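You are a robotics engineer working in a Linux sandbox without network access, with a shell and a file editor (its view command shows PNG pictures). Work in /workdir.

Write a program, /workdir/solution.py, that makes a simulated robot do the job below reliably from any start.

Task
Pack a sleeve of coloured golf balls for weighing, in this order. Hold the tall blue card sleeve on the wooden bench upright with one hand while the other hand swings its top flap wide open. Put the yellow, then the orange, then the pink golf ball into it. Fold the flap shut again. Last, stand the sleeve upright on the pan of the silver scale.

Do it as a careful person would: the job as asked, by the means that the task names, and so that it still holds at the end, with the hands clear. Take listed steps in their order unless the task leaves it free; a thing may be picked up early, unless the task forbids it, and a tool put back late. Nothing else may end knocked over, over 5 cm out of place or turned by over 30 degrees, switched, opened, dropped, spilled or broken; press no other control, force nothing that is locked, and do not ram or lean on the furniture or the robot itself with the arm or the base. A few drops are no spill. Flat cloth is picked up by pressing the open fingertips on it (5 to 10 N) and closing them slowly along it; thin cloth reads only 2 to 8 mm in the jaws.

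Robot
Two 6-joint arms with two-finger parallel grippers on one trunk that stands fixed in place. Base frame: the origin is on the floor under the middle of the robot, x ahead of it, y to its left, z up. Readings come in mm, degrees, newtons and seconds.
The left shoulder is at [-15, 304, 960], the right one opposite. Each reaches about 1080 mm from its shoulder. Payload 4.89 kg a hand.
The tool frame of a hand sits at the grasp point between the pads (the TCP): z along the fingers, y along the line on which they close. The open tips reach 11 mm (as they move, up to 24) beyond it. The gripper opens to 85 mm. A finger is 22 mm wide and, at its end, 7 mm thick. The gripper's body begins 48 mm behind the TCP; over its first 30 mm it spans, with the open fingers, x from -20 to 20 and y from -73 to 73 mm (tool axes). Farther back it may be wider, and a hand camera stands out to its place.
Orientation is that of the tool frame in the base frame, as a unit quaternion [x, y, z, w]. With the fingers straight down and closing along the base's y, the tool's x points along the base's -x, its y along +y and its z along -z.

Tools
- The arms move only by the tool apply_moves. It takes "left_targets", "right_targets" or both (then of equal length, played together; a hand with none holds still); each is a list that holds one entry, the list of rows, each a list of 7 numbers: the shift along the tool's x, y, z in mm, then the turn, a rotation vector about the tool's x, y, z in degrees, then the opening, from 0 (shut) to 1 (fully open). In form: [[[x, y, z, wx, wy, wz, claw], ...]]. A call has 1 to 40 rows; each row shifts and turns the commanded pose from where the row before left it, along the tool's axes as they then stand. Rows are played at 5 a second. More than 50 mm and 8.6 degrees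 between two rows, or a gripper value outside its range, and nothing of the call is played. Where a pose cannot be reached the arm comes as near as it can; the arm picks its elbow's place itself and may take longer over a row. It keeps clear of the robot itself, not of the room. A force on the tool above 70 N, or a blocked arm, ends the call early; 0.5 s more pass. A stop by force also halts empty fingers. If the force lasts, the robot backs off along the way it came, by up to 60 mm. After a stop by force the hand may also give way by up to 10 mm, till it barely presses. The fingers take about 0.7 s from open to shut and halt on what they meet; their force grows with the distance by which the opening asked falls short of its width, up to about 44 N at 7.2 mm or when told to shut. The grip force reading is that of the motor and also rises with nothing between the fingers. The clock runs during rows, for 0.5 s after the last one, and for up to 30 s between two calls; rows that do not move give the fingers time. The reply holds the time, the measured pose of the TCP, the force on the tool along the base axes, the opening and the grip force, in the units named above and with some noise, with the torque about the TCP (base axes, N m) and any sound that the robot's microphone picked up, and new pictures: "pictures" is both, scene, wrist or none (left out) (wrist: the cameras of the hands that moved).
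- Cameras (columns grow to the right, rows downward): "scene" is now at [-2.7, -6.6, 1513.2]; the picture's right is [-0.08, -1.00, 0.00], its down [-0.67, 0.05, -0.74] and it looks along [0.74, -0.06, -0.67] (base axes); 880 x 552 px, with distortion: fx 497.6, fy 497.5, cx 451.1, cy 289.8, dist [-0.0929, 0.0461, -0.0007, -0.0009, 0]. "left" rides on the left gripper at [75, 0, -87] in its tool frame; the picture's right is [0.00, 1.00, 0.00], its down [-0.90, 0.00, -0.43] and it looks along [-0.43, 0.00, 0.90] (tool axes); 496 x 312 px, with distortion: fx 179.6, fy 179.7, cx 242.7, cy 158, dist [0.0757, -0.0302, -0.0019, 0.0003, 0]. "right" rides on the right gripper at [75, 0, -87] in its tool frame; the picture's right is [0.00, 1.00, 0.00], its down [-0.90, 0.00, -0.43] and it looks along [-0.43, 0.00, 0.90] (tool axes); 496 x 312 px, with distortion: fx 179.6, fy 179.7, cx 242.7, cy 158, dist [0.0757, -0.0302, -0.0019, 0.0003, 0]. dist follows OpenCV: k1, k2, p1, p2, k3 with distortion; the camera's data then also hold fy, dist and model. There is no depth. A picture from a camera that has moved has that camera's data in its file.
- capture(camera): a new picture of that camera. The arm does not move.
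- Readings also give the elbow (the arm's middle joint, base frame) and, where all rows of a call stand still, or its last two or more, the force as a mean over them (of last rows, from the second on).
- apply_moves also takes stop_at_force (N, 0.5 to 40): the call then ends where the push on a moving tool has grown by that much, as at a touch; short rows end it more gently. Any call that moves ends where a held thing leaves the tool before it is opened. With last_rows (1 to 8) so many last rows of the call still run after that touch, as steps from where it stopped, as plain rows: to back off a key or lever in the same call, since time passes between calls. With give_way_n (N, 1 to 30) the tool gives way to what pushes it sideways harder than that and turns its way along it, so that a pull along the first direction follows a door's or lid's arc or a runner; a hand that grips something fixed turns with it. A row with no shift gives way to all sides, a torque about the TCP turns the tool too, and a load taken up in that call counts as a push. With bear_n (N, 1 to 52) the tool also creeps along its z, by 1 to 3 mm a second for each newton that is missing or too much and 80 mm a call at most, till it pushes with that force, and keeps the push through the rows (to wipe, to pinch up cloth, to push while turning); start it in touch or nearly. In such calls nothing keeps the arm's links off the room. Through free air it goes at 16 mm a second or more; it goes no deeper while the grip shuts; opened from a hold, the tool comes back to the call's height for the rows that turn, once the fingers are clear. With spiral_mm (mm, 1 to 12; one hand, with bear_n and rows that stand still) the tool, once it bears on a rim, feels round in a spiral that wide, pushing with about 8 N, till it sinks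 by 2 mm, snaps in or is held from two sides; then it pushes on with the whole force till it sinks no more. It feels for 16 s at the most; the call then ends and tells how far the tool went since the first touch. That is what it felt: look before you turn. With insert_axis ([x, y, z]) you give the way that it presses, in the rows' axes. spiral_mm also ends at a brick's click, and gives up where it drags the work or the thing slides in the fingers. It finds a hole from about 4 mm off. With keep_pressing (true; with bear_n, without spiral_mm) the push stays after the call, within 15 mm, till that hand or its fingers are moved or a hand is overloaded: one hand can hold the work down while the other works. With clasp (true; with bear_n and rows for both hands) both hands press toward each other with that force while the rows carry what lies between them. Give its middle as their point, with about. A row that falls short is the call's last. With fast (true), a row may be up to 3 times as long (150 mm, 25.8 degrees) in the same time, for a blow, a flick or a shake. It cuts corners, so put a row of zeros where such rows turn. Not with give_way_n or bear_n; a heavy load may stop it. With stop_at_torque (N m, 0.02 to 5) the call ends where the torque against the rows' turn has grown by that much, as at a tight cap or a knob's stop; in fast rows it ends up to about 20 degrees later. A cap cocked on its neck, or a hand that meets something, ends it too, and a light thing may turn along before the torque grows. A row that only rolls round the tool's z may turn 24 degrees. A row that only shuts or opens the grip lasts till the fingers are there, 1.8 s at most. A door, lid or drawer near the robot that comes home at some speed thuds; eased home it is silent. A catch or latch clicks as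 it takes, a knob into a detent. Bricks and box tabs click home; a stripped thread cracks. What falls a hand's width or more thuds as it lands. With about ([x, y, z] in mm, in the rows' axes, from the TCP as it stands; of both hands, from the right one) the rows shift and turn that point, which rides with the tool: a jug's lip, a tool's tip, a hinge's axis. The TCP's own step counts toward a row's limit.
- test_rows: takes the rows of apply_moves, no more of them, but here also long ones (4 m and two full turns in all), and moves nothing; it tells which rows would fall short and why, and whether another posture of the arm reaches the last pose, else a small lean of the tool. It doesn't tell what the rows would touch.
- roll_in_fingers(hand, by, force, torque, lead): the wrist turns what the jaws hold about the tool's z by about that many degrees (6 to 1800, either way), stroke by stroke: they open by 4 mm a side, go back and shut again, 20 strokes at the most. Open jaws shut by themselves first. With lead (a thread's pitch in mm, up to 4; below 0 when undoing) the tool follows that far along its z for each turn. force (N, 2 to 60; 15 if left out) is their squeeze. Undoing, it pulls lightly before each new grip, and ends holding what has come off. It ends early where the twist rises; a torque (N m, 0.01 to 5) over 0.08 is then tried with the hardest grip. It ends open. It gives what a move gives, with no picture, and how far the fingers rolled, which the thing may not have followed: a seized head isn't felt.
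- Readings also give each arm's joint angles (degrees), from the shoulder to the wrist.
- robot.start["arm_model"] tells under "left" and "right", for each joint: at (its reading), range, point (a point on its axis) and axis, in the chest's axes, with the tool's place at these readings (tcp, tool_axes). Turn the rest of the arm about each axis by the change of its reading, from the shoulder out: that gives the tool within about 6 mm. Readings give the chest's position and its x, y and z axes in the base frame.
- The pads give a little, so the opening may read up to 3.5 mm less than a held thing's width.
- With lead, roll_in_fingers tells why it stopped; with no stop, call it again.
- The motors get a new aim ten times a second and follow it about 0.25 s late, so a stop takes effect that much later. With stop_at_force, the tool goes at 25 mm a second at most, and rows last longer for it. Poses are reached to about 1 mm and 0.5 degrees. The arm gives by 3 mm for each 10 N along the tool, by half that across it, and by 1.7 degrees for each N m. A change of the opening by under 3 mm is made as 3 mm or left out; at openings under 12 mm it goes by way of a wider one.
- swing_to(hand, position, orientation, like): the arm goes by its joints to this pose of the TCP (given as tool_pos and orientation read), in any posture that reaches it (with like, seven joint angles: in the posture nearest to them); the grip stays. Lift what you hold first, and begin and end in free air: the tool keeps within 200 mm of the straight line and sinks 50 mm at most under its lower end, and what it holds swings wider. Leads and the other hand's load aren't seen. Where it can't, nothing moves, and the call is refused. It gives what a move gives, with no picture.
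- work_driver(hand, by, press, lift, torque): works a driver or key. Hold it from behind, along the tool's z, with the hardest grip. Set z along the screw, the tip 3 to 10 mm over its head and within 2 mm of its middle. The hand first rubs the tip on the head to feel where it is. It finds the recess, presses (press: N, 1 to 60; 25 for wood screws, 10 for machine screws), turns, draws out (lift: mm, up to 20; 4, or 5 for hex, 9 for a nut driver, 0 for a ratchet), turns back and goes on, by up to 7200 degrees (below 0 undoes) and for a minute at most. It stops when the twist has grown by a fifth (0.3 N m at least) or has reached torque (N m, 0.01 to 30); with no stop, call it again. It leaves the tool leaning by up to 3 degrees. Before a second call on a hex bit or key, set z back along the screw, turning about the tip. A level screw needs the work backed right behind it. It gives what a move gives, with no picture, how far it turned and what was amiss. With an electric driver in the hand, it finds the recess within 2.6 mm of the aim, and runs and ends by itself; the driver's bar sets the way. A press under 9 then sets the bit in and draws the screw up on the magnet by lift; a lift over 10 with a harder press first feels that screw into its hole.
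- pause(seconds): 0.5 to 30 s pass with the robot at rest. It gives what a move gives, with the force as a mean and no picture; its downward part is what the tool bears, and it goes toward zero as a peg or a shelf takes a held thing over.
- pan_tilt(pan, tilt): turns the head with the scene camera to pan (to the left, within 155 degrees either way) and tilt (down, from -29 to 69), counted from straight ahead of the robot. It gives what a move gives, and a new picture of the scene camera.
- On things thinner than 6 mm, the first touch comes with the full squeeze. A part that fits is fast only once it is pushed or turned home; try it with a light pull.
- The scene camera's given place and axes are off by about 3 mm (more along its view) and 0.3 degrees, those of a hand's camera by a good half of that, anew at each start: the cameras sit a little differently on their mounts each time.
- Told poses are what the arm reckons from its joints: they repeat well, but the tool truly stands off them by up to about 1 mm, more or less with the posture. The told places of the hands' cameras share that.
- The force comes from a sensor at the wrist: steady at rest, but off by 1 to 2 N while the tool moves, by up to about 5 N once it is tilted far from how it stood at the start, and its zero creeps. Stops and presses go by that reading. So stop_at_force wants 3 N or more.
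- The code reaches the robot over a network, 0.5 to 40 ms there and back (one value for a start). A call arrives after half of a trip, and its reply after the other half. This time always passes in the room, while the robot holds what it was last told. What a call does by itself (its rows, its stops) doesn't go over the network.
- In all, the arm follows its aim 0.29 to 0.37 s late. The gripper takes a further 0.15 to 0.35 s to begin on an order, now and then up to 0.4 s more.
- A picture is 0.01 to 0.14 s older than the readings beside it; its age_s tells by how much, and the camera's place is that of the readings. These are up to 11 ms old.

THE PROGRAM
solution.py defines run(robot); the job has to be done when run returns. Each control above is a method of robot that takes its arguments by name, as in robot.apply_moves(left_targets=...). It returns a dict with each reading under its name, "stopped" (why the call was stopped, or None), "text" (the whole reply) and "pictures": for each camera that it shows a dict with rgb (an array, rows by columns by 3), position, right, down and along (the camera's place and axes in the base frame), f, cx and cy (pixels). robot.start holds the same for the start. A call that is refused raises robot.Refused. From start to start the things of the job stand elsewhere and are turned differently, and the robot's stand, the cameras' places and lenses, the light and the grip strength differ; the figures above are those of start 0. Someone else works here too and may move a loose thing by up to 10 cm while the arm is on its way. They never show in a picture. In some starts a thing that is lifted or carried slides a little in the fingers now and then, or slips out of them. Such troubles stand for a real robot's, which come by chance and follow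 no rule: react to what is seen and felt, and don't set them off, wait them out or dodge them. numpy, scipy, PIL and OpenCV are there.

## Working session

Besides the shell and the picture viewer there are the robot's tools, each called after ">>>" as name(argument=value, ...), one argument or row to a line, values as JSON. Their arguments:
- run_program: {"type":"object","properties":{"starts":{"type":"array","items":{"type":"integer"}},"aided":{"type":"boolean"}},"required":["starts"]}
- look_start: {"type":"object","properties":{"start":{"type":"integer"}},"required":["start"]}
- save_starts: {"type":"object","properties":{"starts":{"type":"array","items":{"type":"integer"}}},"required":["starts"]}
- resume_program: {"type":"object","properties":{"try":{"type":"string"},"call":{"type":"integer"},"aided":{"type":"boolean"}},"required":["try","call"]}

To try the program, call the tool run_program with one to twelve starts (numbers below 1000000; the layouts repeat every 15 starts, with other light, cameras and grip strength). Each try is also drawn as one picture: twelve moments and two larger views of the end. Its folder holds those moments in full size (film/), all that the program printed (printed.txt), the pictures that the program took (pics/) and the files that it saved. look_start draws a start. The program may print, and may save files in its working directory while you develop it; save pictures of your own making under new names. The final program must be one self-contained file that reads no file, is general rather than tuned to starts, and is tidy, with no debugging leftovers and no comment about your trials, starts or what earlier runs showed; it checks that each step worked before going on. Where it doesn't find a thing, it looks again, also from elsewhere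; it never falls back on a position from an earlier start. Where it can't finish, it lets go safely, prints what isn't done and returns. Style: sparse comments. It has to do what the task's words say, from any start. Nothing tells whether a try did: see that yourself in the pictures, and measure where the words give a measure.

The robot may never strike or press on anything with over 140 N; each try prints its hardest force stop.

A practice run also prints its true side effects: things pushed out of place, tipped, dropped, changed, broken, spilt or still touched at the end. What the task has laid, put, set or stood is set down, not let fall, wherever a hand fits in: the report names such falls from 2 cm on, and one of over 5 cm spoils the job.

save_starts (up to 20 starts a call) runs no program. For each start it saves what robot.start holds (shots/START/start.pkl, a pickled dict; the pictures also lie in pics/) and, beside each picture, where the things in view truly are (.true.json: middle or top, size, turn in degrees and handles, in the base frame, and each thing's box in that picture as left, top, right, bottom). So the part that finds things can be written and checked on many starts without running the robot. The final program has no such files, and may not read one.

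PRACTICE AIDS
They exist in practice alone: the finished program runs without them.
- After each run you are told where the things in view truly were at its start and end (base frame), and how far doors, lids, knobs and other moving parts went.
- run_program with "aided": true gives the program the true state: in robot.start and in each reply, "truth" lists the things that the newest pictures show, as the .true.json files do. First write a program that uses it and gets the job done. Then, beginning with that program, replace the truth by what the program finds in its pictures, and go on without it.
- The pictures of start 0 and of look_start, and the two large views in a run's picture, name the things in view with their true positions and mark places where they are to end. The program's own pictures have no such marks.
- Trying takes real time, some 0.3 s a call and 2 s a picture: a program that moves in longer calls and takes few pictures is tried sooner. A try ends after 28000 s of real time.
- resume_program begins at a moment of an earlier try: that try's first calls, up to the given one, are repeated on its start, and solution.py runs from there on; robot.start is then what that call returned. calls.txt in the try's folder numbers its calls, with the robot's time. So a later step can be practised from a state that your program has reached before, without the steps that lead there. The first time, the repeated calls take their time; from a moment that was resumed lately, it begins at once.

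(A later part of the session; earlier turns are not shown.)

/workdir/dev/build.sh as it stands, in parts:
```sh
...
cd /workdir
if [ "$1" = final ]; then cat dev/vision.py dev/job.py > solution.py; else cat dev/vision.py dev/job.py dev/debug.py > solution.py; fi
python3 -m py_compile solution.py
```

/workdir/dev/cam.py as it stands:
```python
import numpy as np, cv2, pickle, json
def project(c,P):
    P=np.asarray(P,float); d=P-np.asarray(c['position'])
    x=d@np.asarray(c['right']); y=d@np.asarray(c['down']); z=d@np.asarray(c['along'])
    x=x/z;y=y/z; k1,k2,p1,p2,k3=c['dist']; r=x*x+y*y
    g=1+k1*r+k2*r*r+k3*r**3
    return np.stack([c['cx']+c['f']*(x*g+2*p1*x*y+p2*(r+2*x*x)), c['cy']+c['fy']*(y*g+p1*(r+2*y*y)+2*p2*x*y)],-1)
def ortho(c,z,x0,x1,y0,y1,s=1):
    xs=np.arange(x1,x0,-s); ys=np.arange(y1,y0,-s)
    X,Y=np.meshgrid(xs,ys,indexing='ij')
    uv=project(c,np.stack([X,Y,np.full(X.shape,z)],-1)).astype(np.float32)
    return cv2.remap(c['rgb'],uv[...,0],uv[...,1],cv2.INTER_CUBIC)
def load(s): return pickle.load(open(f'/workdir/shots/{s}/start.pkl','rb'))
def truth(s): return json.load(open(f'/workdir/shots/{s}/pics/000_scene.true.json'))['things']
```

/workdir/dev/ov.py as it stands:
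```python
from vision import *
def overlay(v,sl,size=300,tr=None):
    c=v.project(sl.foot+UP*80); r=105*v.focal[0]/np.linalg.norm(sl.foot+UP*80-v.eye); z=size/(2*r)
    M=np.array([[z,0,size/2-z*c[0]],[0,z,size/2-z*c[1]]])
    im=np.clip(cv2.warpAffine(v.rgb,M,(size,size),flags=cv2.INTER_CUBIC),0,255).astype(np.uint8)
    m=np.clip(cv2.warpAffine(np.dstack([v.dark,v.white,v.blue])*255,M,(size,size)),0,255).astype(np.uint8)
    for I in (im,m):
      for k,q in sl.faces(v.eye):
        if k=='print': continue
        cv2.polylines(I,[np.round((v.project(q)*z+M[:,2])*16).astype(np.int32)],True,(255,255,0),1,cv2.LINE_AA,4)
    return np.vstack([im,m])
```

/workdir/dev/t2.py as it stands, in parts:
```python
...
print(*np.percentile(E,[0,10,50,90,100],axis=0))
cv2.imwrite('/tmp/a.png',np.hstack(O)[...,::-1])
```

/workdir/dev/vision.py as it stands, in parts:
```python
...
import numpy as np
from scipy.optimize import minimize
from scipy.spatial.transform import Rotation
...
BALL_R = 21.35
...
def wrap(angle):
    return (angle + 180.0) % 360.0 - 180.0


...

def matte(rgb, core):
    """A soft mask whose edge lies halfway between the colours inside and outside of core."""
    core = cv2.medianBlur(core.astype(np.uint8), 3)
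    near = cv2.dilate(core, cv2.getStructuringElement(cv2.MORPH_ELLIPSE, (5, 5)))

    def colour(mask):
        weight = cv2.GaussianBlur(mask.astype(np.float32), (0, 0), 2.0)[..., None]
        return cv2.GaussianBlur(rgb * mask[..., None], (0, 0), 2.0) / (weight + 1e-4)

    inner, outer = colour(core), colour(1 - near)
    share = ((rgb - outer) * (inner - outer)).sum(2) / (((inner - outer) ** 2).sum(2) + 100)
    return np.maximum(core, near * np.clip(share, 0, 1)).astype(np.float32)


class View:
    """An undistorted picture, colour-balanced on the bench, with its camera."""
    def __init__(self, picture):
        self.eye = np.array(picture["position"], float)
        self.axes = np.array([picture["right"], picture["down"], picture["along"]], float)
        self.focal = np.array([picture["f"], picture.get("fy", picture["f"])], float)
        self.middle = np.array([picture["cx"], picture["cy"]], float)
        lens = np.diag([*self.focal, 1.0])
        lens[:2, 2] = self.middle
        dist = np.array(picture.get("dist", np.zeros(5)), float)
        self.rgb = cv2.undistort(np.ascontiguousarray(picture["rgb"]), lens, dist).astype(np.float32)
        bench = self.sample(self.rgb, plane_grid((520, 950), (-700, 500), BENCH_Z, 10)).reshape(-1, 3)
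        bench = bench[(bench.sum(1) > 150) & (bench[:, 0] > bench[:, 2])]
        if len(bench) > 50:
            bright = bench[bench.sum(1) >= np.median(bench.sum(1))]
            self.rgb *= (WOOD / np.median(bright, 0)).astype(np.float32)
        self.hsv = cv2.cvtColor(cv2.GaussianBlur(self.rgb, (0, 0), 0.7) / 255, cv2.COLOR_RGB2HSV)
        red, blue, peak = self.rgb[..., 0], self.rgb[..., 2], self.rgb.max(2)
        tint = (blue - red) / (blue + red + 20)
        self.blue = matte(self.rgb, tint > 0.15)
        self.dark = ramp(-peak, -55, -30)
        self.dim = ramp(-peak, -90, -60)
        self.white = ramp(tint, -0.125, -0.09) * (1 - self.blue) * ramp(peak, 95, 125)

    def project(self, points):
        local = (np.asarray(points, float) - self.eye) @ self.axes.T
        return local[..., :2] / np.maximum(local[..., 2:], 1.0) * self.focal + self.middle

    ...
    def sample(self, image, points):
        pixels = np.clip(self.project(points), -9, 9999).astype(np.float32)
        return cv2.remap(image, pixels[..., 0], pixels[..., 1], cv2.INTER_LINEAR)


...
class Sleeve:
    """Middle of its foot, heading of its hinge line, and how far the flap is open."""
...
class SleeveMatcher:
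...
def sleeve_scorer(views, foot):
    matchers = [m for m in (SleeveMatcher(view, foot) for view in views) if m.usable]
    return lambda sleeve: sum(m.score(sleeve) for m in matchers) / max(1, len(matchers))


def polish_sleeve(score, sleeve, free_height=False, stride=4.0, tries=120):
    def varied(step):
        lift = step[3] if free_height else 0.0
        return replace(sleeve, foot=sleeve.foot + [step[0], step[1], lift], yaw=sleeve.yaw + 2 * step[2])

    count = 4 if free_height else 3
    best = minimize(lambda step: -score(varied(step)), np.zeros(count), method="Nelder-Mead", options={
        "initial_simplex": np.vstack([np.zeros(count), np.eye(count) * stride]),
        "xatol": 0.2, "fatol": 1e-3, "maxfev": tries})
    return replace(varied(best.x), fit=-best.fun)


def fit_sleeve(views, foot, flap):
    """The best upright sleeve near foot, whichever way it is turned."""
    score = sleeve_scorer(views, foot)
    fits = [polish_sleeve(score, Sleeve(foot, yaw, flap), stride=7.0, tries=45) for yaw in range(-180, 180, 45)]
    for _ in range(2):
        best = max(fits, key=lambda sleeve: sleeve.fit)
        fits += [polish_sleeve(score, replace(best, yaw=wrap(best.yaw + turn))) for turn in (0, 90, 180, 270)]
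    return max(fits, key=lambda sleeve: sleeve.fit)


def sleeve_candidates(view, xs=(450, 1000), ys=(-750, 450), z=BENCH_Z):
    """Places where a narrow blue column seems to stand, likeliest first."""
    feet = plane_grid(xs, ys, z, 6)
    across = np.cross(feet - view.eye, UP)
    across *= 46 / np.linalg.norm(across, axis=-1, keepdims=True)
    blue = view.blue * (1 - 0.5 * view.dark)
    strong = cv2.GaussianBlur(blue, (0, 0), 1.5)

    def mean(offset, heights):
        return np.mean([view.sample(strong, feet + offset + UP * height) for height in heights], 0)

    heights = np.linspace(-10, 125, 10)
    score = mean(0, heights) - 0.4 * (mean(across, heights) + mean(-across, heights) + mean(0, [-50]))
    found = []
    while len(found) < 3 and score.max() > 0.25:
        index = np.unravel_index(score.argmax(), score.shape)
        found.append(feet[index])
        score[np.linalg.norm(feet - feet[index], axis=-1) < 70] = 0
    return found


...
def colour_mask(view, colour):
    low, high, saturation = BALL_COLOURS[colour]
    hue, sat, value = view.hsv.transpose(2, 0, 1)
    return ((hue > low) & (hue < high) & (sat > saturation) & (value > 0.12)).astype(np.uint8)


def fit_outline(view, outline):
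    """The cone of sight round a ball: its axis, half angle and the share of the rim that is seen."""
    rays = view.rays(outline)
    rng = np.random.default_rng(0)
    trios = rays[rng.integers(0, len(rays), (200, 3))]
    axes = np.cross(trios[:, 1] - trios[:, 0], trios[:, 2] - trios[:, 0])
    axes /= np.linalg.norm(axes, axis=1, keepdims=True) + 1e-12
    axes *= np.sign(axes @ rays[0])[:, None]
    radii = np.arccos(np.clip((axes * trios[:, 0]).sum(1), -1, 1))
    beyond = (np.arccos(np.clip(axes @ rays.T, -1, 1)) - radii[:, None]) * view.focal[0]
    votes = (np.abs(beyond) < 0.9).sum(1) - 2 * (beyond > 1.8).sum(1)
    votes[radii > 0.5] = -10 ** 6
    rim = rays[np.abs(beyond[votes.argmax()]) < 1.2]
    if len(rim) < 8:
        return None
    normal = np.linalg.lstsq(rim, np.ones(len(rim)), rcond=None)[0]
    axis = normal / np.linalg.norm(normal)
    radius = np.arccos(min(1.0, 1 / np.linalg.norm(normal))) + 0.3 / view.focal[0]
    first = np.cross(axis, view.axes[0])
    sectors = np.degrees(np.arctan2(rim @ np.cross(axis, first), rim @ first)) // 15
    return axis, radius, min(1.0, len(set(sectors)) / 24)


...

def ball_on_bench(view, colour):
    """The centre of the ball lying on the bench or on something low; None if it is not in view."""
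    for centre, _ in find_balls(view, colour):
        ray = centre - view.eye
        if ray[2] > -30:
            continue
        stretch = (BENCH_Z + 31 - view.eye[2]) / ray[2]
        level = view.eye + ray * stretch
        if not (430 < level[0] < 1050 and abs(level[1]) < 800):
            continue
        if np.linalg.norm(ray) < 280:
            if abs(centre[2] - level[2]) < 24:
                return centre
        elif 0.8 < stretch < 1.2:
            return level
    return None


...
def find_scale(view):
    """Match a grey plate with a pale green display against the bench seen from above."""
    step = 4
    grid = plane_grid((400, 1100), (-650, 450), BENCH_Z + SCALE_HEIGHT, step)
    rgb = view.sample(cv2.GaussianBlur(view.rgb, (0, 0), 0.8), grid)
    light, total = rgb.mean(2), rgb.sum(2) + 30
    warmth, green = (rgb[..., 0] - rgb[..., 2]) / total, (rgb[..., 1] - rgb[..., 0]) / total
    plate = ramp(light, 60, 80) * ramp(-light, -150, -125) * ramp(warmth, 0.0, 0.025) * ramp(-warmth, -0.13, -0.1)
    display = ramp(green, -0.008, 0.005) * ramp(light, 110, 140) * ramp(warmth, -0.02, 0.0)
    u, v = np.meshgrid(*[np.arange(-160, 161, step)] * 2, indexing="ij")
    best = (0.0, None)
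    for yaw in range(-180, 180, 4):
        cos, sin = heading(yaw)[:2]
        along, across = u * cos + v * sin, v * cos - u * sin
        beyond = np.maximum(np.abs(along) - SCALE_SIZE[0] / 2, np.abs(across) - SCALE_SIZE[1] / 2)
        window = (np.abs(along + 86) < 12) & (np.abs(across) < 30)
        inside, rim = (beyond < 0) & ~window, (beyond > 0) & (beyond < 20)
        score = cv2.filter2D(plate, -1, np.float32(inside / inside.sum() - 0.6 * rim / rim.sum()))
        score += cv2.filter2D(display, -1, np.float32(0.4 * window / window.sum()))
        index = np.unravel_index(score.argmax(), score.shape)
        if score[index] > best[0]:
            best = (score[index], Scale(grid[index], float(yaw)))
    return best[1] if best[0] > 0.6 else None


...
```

```bash
cd /workdir; cat > dev/lg.sh <<'E'
#!/bin/sh
sed -E 's/array\(//g; s/np.float64\(([-0-9]+\.[0-9]?[0-9]?)[0-9]*\)/\1/g; s/([0-9]\.[0-9][0-9])[0-9]+/\1/g; s/<(take_sleeve|put_ball)//; s/, /,/g' /workdir/runs/$1/log.txt
E
chmod +x dev/lg.sh; dev/lg.sh 009_start11 | grep -v "jaws<" | cut -c1-170; dev/lg.sh 009_start0 | grep -E "fit_|flap_an|ball_on"
cat > dev/shots.py <<'E'
import pickle,cv2,sys,numpy as np
def shots(run):
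    S=pickle.load(open(f'/workdir/runs/{run}/shots.pkl','rb'))
    for s in S: s['pic']['rgb']=cv2.imdecode(s['pic']['rgb'],1)
    return S
def tr(s,name):
    t=[t for t in s['truth'] or [] if t['name']==name]
    return t[0] if t else None
def sheet(ims,cols,out='/tmp/a.png'):
    h=max(i.shape[0] for i in ims); w=max(i.shape[1] for i in ims)
    W=np.zeros((h*((len(ims)+cols-1)//cols),w*cols,3),np.uint8)
    for k,i in enumerate(ims): W[k//cols*h:k//cols*h+i.shape[0],k%cols*w:k%cols*w+i.shape[1]]=i
    cv2.imwrite(out,W[...,::-1])
if __name__=='__main__':
    ims=[]
    for a in sys.argv[2:]:
        run,ns=a.split(':'); S=shots(run)
        for n in ns.split(','):
            for s in S:
                if s['n']==int(n):
                    im=s['pic']['rgb'].copy()
                    if s['cam']=='scene': im=im[100:412,200:696].copy()
                    cv2.putText(im,f"{run} {n} {s['cam']}",(2,12),0,.45,(255,0,0)); ims.append(im)
    sheet(ims,int(sys.argv[1]))
E
```

```text
1 3.2 park_left<survey left [400.2,469.9,1230.0] F[-0.4,0.5,-0.4] w85.3/0.0 j7 58.5   S[600.0,-491.0,966.0] y-19.0 t0 FLAP 44.8
2 4.4 search<survey pan_tilt {'pan': -5.0,'tilt': 42}   S[600.0,-491.0,966.0] y-19.0 t0 FLAP 44.8
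      find_scale [] -> Scale(top=[ 744.,-166., 918.]),yaw=0.0)
3 6.0 search<survey pan_tilt {'pan': -5.0,'tilt': 42}   S[600.0,-491.0,966.0] y-19.0 t0 FLAP 44.8
      find_bench_edge [] -> 574.0
4 7.1 search<grasp_sleeve pan_tilt {'pan': -5.0,'tilt': 42}   S[600.0,-491.0,966.0] y-19.0 t0 FLAP 44.8
      fit_sleeve [] -> Sleeve(foot=[ 609. ,-488.9, 900. ]),yaw=-18.53,flap=45.0,fit=0.77)
      fit_sleeve [] -> Sleeve(foot=[ 608.8,-488.7, 900. ]),yaw=-18.72,flap=45.0,fit=0.72)
      fit_sleeve [] -> Sleeve(foot=[634.7, 28.4,900. ]),yaw=121.80,flap=45.0,fit=0.11)
5 11.0 grasp_sleeve right [475.3,-443.6,1123.0] F[0.5,-0.9,0.7] w85.3/0.1 j7 -3.7   S[600.0,-491.0,966.0] y-19.0 t0 FLAP 44.8
6 None grasp_sleeve capture {'camera': 'right'}   S[600.0,-491.0,966.0] y-19.0 t0 FLAP 44.8
      fit_sleeve [] -> Sleeve(foot=[ 602.5,-490.6, 900. ]),yaw=-12.04,flap=45.0,fit=0.69)
7 12.9 grasp_sleeve right [511.6,-459.8,1027.9] F[0.7,-0.6,0.7] w85.3/0.0 j7 -3.5   S[600.0,-491.0,966.0] y-19.0 t0 FLAP 44.8
8 None grasp_sleeve capture {'camera': 'right'}   S[600.0,-491.0,966.0] y-19.0 t0 FLAP 44.8
      fit_sleeve [] -> Sleeve(foot=[ 603.1,-491. , 900. ]),yaw=-12.13,flap=45.0,fit=0.66)
9 15.8 grasp_sleeve right [592.4,-489.3,972.4] F[0.8,-0.5,1.4] w85.3/0.1 j7 -8.3   S[600.0,-491.0,966.0] y-19.0 t0 FLAP 44.8
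10 None grasp_sleeve capture {'camera': 'right'}   S[600.0,-491.0,966.0] y-19.0 t0 FLAP 44.8
13 20.3 carry_sleeve right [592.2,-489.0,981.7] F[0.9,-0.6,0.5] w46.4/17.6 j7 -8.3   S[598.0,-490.0,976.0] y-12.0 t0 FLAP 44.2
14 None carry_sleeve capture {'camera': 'right'}   S[598.0,-490.0,976.0] y-12.0 t0 FLAP 44.2
15 25.8 carry_sleeve right [632.7,-320.3,980.9] F[-1.5,-1.3,1.6] w46.0/17.1 j7 -140.1   S[632.0,-314.0,975.0] y98.0 t0 FLAP 44.1
16 None carry_sleeve capture {'camera': 'right'}   S[632.0,-314.0,975.0] y98.0 t0 FLAP 44.1
17 27.7 touch<carry_sleeve right [632.7,-320.1,972.4] F[-1.3,-0.3,2.6] w46.0/17.0 j7 -140.0 ["stopped in row 7 (right hand): the force on the tool changed by as much as w
18 32.3 view_sleeve<open_flap left [613.1,-181.0,1092.1] F[0.0,-2.0,-2.1] w85.3/0.0 j7 135.5   S[632.0,-314.0,967.0] y98.0 t0 FLAP 44.0
19 None view_sleeve<open_flap capture {'camera': 'left'}   S[632.0,-314.0,967.0] y98.0 t0 FLAP 44.0
20 33.7 view_sleeve<open_flap left [628.5,-283.5,1118.8] F[0.5,-1.2,-3.1] w85.3/0.1 j7 142.0   S[632.0,-314.0,967.0] y98.0 t0 FLAP 44.0
21 None view_sleeve<open_flap capture {'camera': 'left'}   S[632.0,-314.0,967.0] y98.0 t0 FLAP 44.0
      fit_sleeve [] -> Sleeve(foot=[ 631.4,-315.9, 900. ]),yaw=97.54,flap=45.0,fit=0.93)
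22 36.6 open_flap left [589.6,-308.0,1109.8] F[0.5,-1.4,-2.6] w0.0/24.7 j7 145.3   S[632.0,-314.0,967.0] y98.0 t0 FLAP 44.0
23 42.0 open_flap left [668.5,-297.1,1068.6] F[-2.0,-2.3,-1.8] w0.0/24.9 j7 141.3   S[632.0,-314.0,967.0] y98.0 t0 FLAP 150.0
24 43.9 open_flap left [628.4,-268.5,1120.1] F[0.2,-2.0,-1.9] w0.0/24.7 j7 141.3   S[632.0,-314.0,967.0] y98.0 t0 FLAP 150.0
25 45.3 view_sleeve<open_flap left [613.5,-187.4,1093.6] F[0.2,-2.5,-2.5] w85.3/0.1 j7 136.5   S[632.0,-314.0,967.0] y98.0 t0 FLAP 150.0
26 None view_sleeve<open_flap capture {'camera': 'left'}   S[632.0,-314.0,967.0] y98.0 t0 FLAP 150.0
27 46.7 view_sleeve<open_flap left [626.8,-291.8,1117.8] F[-0.2,-1.7,-2.7] w85.3/0.0 j7 143.0   S[632.0,-314.0,967.0] y98.0 t0 FLAP 150.0
28 None view_sleeve<open_flap capture {'camera': 'left'}   S[632.0,-314.0,967.0] y98.0 t0 FLAP 150.0
      flap_angle [] -> 150.0
29 None pick_ball capture {'camera': 'scene'}   S[632.0,-314.0,967.0] y98.0 t0 FLAP 150.0
      ball_on_bench ['yellow'] -> [680.2  32.4 931. ]
30 49.6 pick_ball left [680.9,32.5,1060.3] F[-0.5,-0.4,-0.7] w68.5/0.0 j7 111.3   S[632.0,-314.0,967.0] y98.0 t0 FLAP 150.0
31 None pick_ball capture {'camera': 'left'}   S[632.0,-314.0,967.0] y98.0 t0 FLAP 150.0
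      ball_on_bench ['yellow'] -> [668.   26.6 940.6]
32 50.9 pick_ball left [667.3,26.8,1000.9] F[-0.3,0.8,-0.1] w68.5/0.1 j7 112.2   S[632.0,-314.0,967.0] y98.0 t0 FLAP 150.0
33 None pick_ball capture {'camera': 'left'}   S[632.0,-314.0,967.0] y98.0 t0 FLAP 150.0
      ball_on_bench ['yellow'] -> [667.6  28.  935.1]
34 52.0 pick_ball left [668.4,27.7,969.7] F[-0.7,0.5,-0.6] w68.5/0.1 j7 112.1   S[632.0,-314.0,967.0] y98.0 t0 FLAP 150.0
35 53.8 touch<pick_ball left [667.5,28.5,944.2] F[0.0,0.4,0.5] w68.5/0.0 j7 112.0   S[632.0,-314.0,967.0] y98.0 t0 FLAP 150.0
36 None pick_ball capture {'camera': 'left'}   S[632.0,-314.0,967.0] y98.0 t0 FLAP 150.0
38 57.5 put_ball left [667.4,28.8,994.5] F[-0.9,0.1,-1.1] w42.4/30.3 j7 112.0   S[632.0,-314.0,967.0] y98.0 t0 FLAP 150.0
39 60.3 put_ball left [620.8,-242.4,1087.3] F[-0.1,-1.1,-1.9] w42.4/29.8 j7 137.5   S[632.0,-314.0,967.0] y98.0 t0 FLAP 150.0
40 None put_ball capture {'camera': 'left'}   S[632.0,-314.0,967.0] y98.0 t0 FLAP 150.0
41 63.0 put_ball left [632.8,-313.3,1057.5] F[-1.3,-2.0,15.8] w42.4/30.0 j7 141.2   S[632.0,-314.0,966.0] y98.0 t0 FLAP 150.0
      fit_sleeve [] -> Sleeve(foot=[ 641.1,-271.6, 900. ]),yaw=-86.79,flap=45.0,fit=0.86)
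      fit_sleeve [] -> Sleeve(foot=[ 641.3,-271.8, 900. ]),yaw=-87.12,flap=45.0,fit=0.79)
      fit_sleeve [] -> Sleeve(foot=[656. ,130.7,900. ]),yaw=125.82,flap=45.0,fit=0.44)
      fit_sleeve [] -> Sleeve(foot=[ 638.4,-264.2, 900. ]),yaw=102.70,flap=45.0,fit=0.49)
      fit_sleeve [] -> Sleeve(foot=[ 640.8,-262.1, 900. ]),yaw=-84.68,flap=45.0,fit=0.56)
      fit_sleeve [] -> Sleeve(foot=[ 625.9,-274.2, 900. ]),yaw=-79.66,flap=45.0,fit=0.84)
      flap_angle [] -> 155.0
      ball_on_bench ['yellow'] -> [670.8  80.9 931. ]
      ball_on_bench ['yellow'] -> [669.6  77.6 936.9]
      ball_on_bench ['yellow'] -> [670.1  78.1 936.5]
```

```bash
cd /workdir; cat > dev/t3.py <<'E'
import sys; sys.path.insert(0,'dev')
from shots import *
from ov import *
ims=[]
for a in sys.argv[1:]:
    run,ns=a.split(':'); S=shots(run)
    for n in map(int,ns.split(',')):
        s=[s for s in S if s['n']==n][0]; v=View(s['pic']); t=tr(s,'ball sleeve'); f=tr(s,'sleeve end flap')
        ims.append(overlay(v,Sleeve(np.array([*t['centre'][:2],t['foot_top_z'][0]]),t['yaw'],f['now'] if f else 45),280))
sheet(ims,6,'/tmp/b.png')
E
python3 dev/t3.py 009_start11:6,8,19 009_start0:6,8,21; python3 dev/shots.py 3 009_start11:10,14,28,33,40 009_start0:40
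```

```text
(no output)
```

View /tmp/b.png

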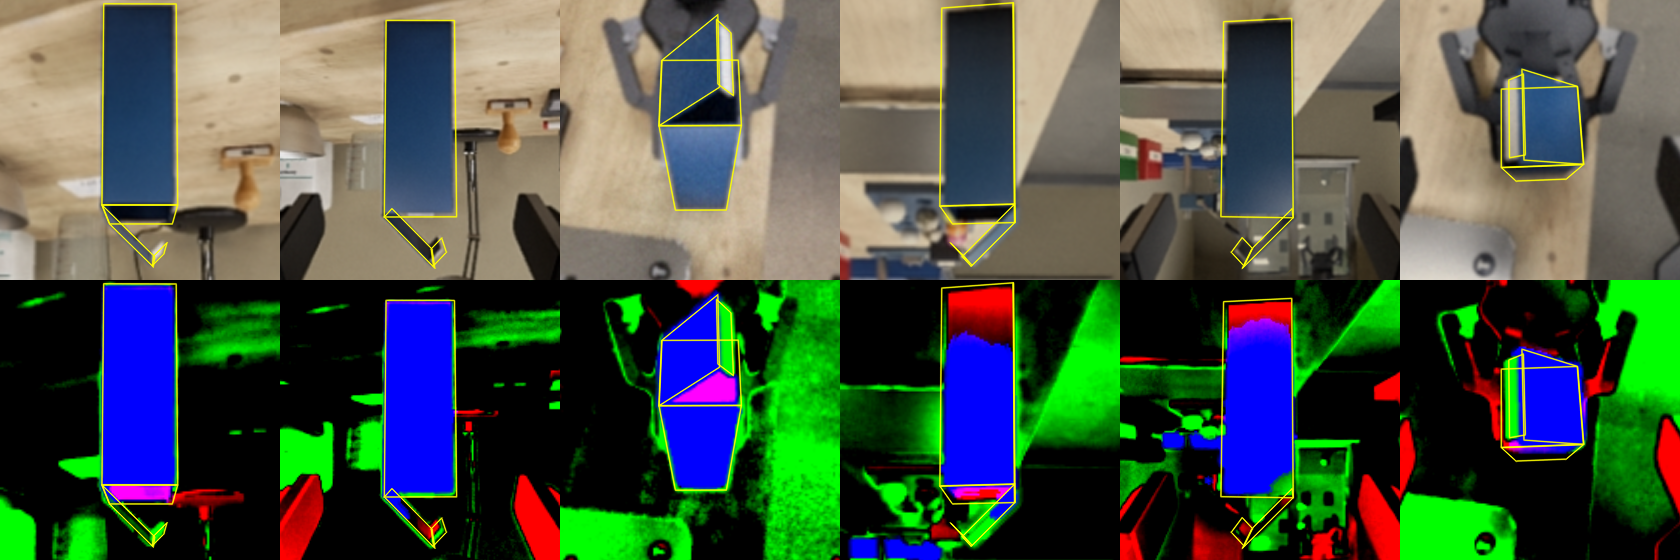

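View /tmp/a.png

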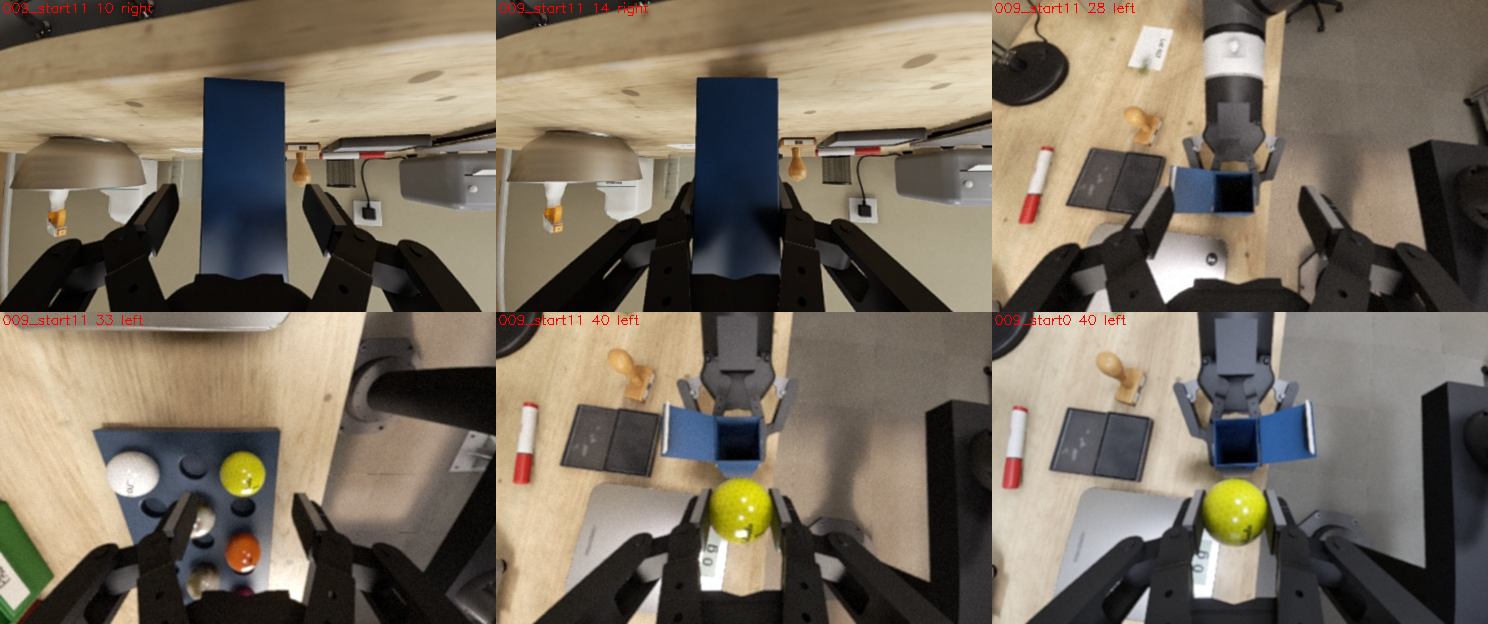

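```bash
cd /workdir; python3 - <<'E'
s=open('dev/vision.py').read()
s=s.replace("from scipy.optimize import minimize","from scipy.optimize import least_squares, minimize")
s=s.replace("""        self.hsv = cv2.cvtColor(cv2.GaussianBlur(self.rgb, (0, 0), 0.7) / 255, cv2.COLOR_RGB2HSV)
""","""        self.smooth = cv2.GaussianBlur(self.rgb, (0, 0), 0.7)
        self.hsv = cv2.cvtColor(self.smooth / 255, cv2.COLOR_RGB2HSV)
""")
s=s.replace("""        pixels = np.clip(self.project(points), -9, 9999).astype(np.float32)
        return cv2.remap(image, pixels[..., 0], pixels[..., 1], cv2.INTER_LINEAR)
""","""        return sample(image, self.project(points))

    def inside(self, pixels, margin=3):
        return ((pixels > margin) & (pixels < np.array(self.blue.shape[::-1]) - 1 - margin)).all(-1)
""")
s=s.replace("def matte(",'''def sample(image, pixels):
    pixels = np.clip(pixels, -9, 9999).astype(np.float32)
    return cv2.remap(image, pixels[..., 0], pixels[..., 1], cv2.INTER_LINEAR)


def matte(''')
a=s.index("def fit_sleeve"); b=s.index("def sleeve_candidates")
s=s[:a]+'''def visible_edges(view, sleeve):
    """Points on the sleeve's edges that none of its faces hides, with the edges' directions."""
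    faces = [corners for kind, corners in sleeve.faces(view.eye) if kind != "print"]
    points, directions, done = [], [], set()
    for index, corners in enumerate(faces):
        covers = [np.float32(view.project(nearer)) for nearer in faces[index + 1:]]
        for start, end in zip(corners, np.roll(corners, -1, 0)):
            length, key = np.linalg.norm(end - start), tuple(np.round(start + end, 1))
            if length < 30 or key in done:
                continue
            done.add(key)
            for share in np.linspace(0.12, 0.88, 10 if length < 60 else 16):
                point = start + (end - start) * share
                pixel = view.project(point)
                if view.inside(pixel) and all(cv2.pointPolygonTest(c, tuple(pixel), True) < 0.3 for c in covers):
                    points.append(point)
                    directions.append((end - start) / length)
    return np.reshape(points, (-1, 3)), np.reshape(directions, (-1, 3))


def match_edges(view, sleeve, reach):
    """For each edge point that has one, the strongest colour step within reach across the edge."""
    points, directions = visible_edges(view, sleeve)
    if len(points) < 10:
        return None
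    pixels = view.project(points)
    normals = (view.project(points + directions) - pixels)[:, ::-1] * [1, -1]
    normals /= np.linalg.norm(normals, axis=1, keepdims=True) + 1e-9
    span = max(1.5, reach * view.focal[0] / np.linalg.norm(sleeve.mouth - view.eye))
    offsets = np.linspace(-span, span, 41)
    lines = pixels[:, None] + normals[:, None] * offsets[:, None]
    step = normals[:, None] * 0.8
    contrast = np.linalg.norm(sample(view.smooth, lines + step) - sample(view.smooth, lines - step), axis=2)
    best = (contrast * np.exp(-0.5 * (offsets / span) ** 2)).argmax(1)
    rows = np.arange(len(points))
    good = (contrast[rows, best] > 10) & (best > 0) & (best < len(offsets) - 1)
    return view, points[good], normals[good], lines[rows, best][good], len(points)


def snap_sleeve(views, sleeve, free_height=False):
    """Pull the sleeve's edges onto those in the views; fit becomes the share of them that is met."""
    for reach in (7.0, 4.0, 2.5, 1.5):
        matches = [match for match in (match_edges(view, sleeve, reach) for view in views) if match]
        if not matches:
            return replace(sleeve, fit=0.0)

        def shift(step):
            return np.array([step[0], step[1], step[3] * free_height])

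        def misses(step):
            turn = Rotation.from_euler("z", step[2], degrees=True).as_matrix()
            return np.concatenate([
                ((view.project((points - sleeve.foot) @ turn.T + sleeve.foot + shift(step)) - seen) * normals).sum(1)
                for view, points, normals, seen, _ in matches])

        step = least_squares(lambda step: np.r_[misses(step), 0.05 * step], np.zeros(4),
                             loss="cauchy", f_scale=0.3 + reach / 6).x
        fit = np.count_nonzero(np.abs(misses(step)) < 1.0) / sum(match[-1] for match in matches)
        sleeve = replace(sleeve, foot=sleeve.foot + shift(step), yaw=wrap(sleeve.yaw + step[2]), fit=fit)
    return sleeve


def fit_sleeve(views, foot, flap):
    """The best upright sleeve near foot, whichever way it is turned; fit counts colours and edges."""
    score = sleeve_scorer(views, foot)

    def settled(sleeve):
        sleeve = snap_sleeve(views, sleeve)
        return replace(sleeve, fit=(sleeve.fit + score(sleeve)) / 2)

    rough = [polish_sleeve(score, Sleeve(foot, yaw, flap)) for yaw in range(-180, 180, 45)]
    fits = [settled(sleeve) for sleeve in sorted(rough, key=lambda sleeve: -sleeve.fit)[:4]]
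    best = max(fits, key=lambda sleeve: sleeve.fit)
    fits += [settled(replace(best, yaw=best.yaw + turn)) for turn in (-25, 25, 90, 180, 270)]
    return max(fits, key=lambda sleeve: sleeve.fit)


'''+s[b:]
a=s.index("def polish_sleeve"); b=s.index("def visible_edges")
s=s[:a]+'''def polish_sleeve(score, sleeve):
    def varied(step):
        return replace(sleeve, foot=sleeve.foot + [step[0], step[1], 0.0], yaw=sleeve.yaw + 2 * step[2])

    best = minimize(lambda step: -score(varied(step)), np.zeros(3), method="Nelder-Mead",
                    options={"initial_simplex": np.vstack([np.zeros(3), 7 * np.eye(3)]), "maxfev": 55})
    return replace(varied(best.x), fit=-best.fun)


'''+s[b:]
s=s.replace("    return [sleeve","    return [sleeve")
s=s.replace("while len(found) < 3 and score.max() > 0.25:","floor = max(0.25, 0.6 * score.max())\n    while len(found) < 3 and score.max() > floor:")
a=s.index("def fit_outline"); b=s.index("def ball_on_bench")
s=s[:a]+'''def cone_rays(view, axis, radii):
    """Rays all round axis, one row for each bearing and one column for each half angle."""
    first = np.cross(axis, view.axes[0])
    first /= np.linalg.norm(first)
    bearings = np.linspace(0, 2 * np.pi, 60, endpoint=False)[:, None, None]
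    sideways = np.cos(bearings) * first + np.sin(bearings) * np.cross(axis, first)
    return np.cos(radii)[:, None] * axis + np.sin(radii)[:, None] * sideways


def fit_outline(view, axis, radius):
    """The cone of sight round a ball: its axis, half angle and the share of the rim that is seen."""
    pixel, rng = 1 / view.focal[0], np.random.default_rng(0)
    for low, high in ((0.75, 1.5), (0.86, 1.14)):
        radii = radius * np.linspace(low, high, 60)
        outer, inner = (view.sample(view.smooth, view.eye + 100 * cone_rays(view, axis, radii + side * pixel))
                        for side in (0.8, -0.8))
        fading = np.ptp(inner, axis=2) - np.ptp(outer, axis=2)
        contrast = fading + 0.4 * np.linalg.norm(outer - inner, axis=2)
        rays = cone_rays(view, axis, radii)[np.arange(60), contrast.argmax(1)]
        trios = rays[(rng.integers(0, 60, (300, 1)) + [0, 16, 32] + rng.integers(0, 10, (300, 3))) % 60]
        planes = np.linalg.solve(trios + 1e-9 * np.eye(3), np.ones((300, 3, 1)))[..., 0]
        size = np.maximum(np.linalg.norm(planes, axis=1, keepdims=True), 1.0)
        misses = np.arccos(np.clip(planes @ rays.T / size, -1, 1)) - np.arccos(1 / size)
        near = np.abs(misses) < 0.6 * pixel + 0.015 * radius
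        rim = rays[near[near.sum(1).argmax()]]
        plane = np.linalg.lstsq(rim, np.ones(len(rim)), rcond=None)[0]
        axis, radius = plane / np.linalg.norm(plane), np.arccos(1 / max(np.linalg.norm(plane), 1.000001))
    return axis, radius, len(rim) / 60


def find_balls(view, colour):
    """Centres, by their apparent size, of the round patches of that colour, the clearest first."""
    mask = colour_mask(view, colour)
    patches = cv2.morphologyEx(mask, cv2.MORPH_CLOSE, np.ones((5, 5), np.uint8))
    found = []
    for contour in cv2.findContours(patches, cv2.RETR_EXTERNAL, cv2.CHAIN_APPROX_SIMPLE)[0]:
        if cv2.contourArea(contour) < 45:
            continue
        depth = cv2.distanceTransform(cv2.drawContours(0 * mask, [contour], 0, 1, -1), cv2.DIST_L2, 5)
        _, deepest, _, middle = cv2.minMaxLoc(depth)
        axis = view.rays(middle)
        axis, radius, rim = fit_outline(view, axis, deepest / view.focal[0] * (axis @ view.axes[2]))
        disc, ring = (view.sample(mask, view.eye + 100 * cone_rays(view, axis, radius * np.array(shares))).mean()
                      for shares in ((0.3, 0.55, 0.7, 0.85), (1.25, 1.4)))
        if rim > 0.35 and disc > 0.45 and ring < 0.3:
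            found.append((rim + disc - ring, view.eye + axis * BALL_R / np.sin(radius)))
    return [centre for _, centre in sorted(found, key=lambda ball: -ball[0])]


'''+s[b:]
s=s.replace("for centre, _ in find_balls(view, colour):","for centre in find_balls(view, colour):")
s=s.replace("rgb = view.sample(cv2.GaussianBlur(view.rgb, (0, 0), 0.8), grid)","rgb = view.sample(view.smooth, grid)")
open('dev/vision.py','w').write(s)
E
cat > dev/t4.py <<'E'
import sys; sys.path.insert(0,'dev')
from shots import *
from ov import *
from scipy.spatial.transform import Rotation as Ro
np.set_printoptions(precision=1,suppress=True,linewidth=200)
for run in sys.argv[1:]:
    for s in shots(run):
        v=View(s['pic']); t=tr(s,'ball sleeve'); f=tr(s,'sleeve end flap'); w=s['where']
        if t and (w[0] in('grasp_sleeve','view_sleeve')):
            foot=np.array([*t['centre'][:2],t['foot_top_z'][0]]); fl=f['now'] if f else 45
            r=fit_sleeve([v],foot+[7,-6,0],fl); q=snap_sleeve([v],Sleeve(foot+[3,-3,0],t['yaw']+5,fl))
            print(run,s['n'],s['cam'],w[0],np.r_[(r.foot-foot)[:2],wrap(r.yaw-t['yaw']),r.fit*100],np.r_[(q.foot-foot)[:2],wrap(q.yaw-t['yaw']),q.fit*100])
        if w[0] in('pick_ball','put_ball') and s['cam']=='left':
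            B=np.array([t['centre'] for t in s['truth'] if t['name']=='golf ball'])
            for c in ('yellow',):
                for b in find_balls(v,c): print(run,s['n'],c,b,b-B[np.linalg.norm(B-b,axis=1).argmin()])
E
python3 dev/t4.py 009_start11 009_start0; python3 dev/tv.py
```

```text
009_start11 6 right grasp_sleeve [ 0.2 -1.   0.2 81.5] [ 0.3 -1.2 -0.2 94.2]
009_start11 8 right grasp_sleeve [ 0.5 -0.7  2.2 76.8] [ 0.7 -0.9  1.8 80.4]
009_start11 10 right grasp_sleeve [ -0.1  -3.2 173.5  70.2] [-0.1 -3.2 -6.5 79.2]
009_start11 19 left view_sleeve [-0.3 -0.5 -0.8 97.5] [ 0.1 -0.6  2.3 92.9]
009_start11 21 left view_sleeve [-0.2 -1.9  1.4 89.6] [-0.2 -2.   2.2 91.1]
009_start11 26 left view_sleeve [-2.1 -0.1  1.3 95.2] [-1.8 -0.2  1.3 87.9]
009_start11 28 left view_sleeve [ -2.3  -3.9   4.3 103.6] [ 0.9 -2.1  2.5 77.3]
009_start11 31 yellow [667.5  29.3 933.1] [-1.5  1.3 -1.9]
009_start11 31 yellow [2192.2  499.3  105. ] [1421.2  266.3 -830. ]
009_start11 33 yellow [667.6  29.7 933.1] [-1.4  1.7 -1.9]
009_start11 36 yellow [667.5  30.3 933. ] [-1.5  2.3 -2. ]
009_start11 40 yellow [ 620.2 -247.9 1075.6] [-1.8  0.1 -5.4]
009_start0 6 right grasp_sleeve [-1.9  2.4  0.4 69.6] [-1.8  2.5  0.3 93.8]
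009_start0 8 right grasp_sleeve [-1.9  3.  -0.2 71.4] [-1.9  2.9 -0.2 91.7]
009_start0 10 right grasp_sleeve [ -3.6   3.4 -85.1  57.3] [ 1.3 -4.  -1.1 50. ]
009_start0 19 left view_sleeve [ 1.9 -2.1  0.5 85.4] [ 2.1 -2.3 -2.7 82.1]
009_start0 21 left view_sleeve [ 2.1 -1.6 -6.9 78.3] [ 1.9 -1.6 -6.  79.5]
009_start0 26 left view_sleeve [ 3.5 -0.5 -1.2 86.5] [ 3.5 -1.  -0.1 75. ]
009_start0 28 left view_sleeve [  5.3   0.   -2.1 112.2] [ 5.2  0.1 -1.9 78.8]
009_start0 31 yellow [669.8  78.9 934. ] [ 0.8  0.9 -1. ]
009_start0 33 yellow [670.2  79.  935.7] [1.2 1.  0.7]
009_start0 36 yellow [669.9  78.8 936.8] [0.9 0.8 1.8]
009_start0 40 yellow [ 616.9 -205.  1079.1] [ 0.9  1.  -0.9]
72 yellow [18.   2.6]
72 orange [18.4  5.7]
72 pink [18.9  7.4]
1.215430498123169 0.4377257823944092
sleeve [-8.5 -8.3 -2.4 74.7] [-3.  -4.8 -1.  82.4] [ 2.3  0.4  0.1 86.5] [ 8.1  3.9  1.5 91.1] [11.2  9.2  2.2 96.8]
scale [-10.  -6.   0.] [-4. -2.  0.] [2. 2. 0.] [8. 4. 0.] [10.  6.  0.]
ball [-4.  -5.3] [ 1.3 -2.3] [7.4 2.8] [12.5  6.8] [18.9 10.4]
edge [-200.] [-194.] [-190.] [-184.] [-182.]
```

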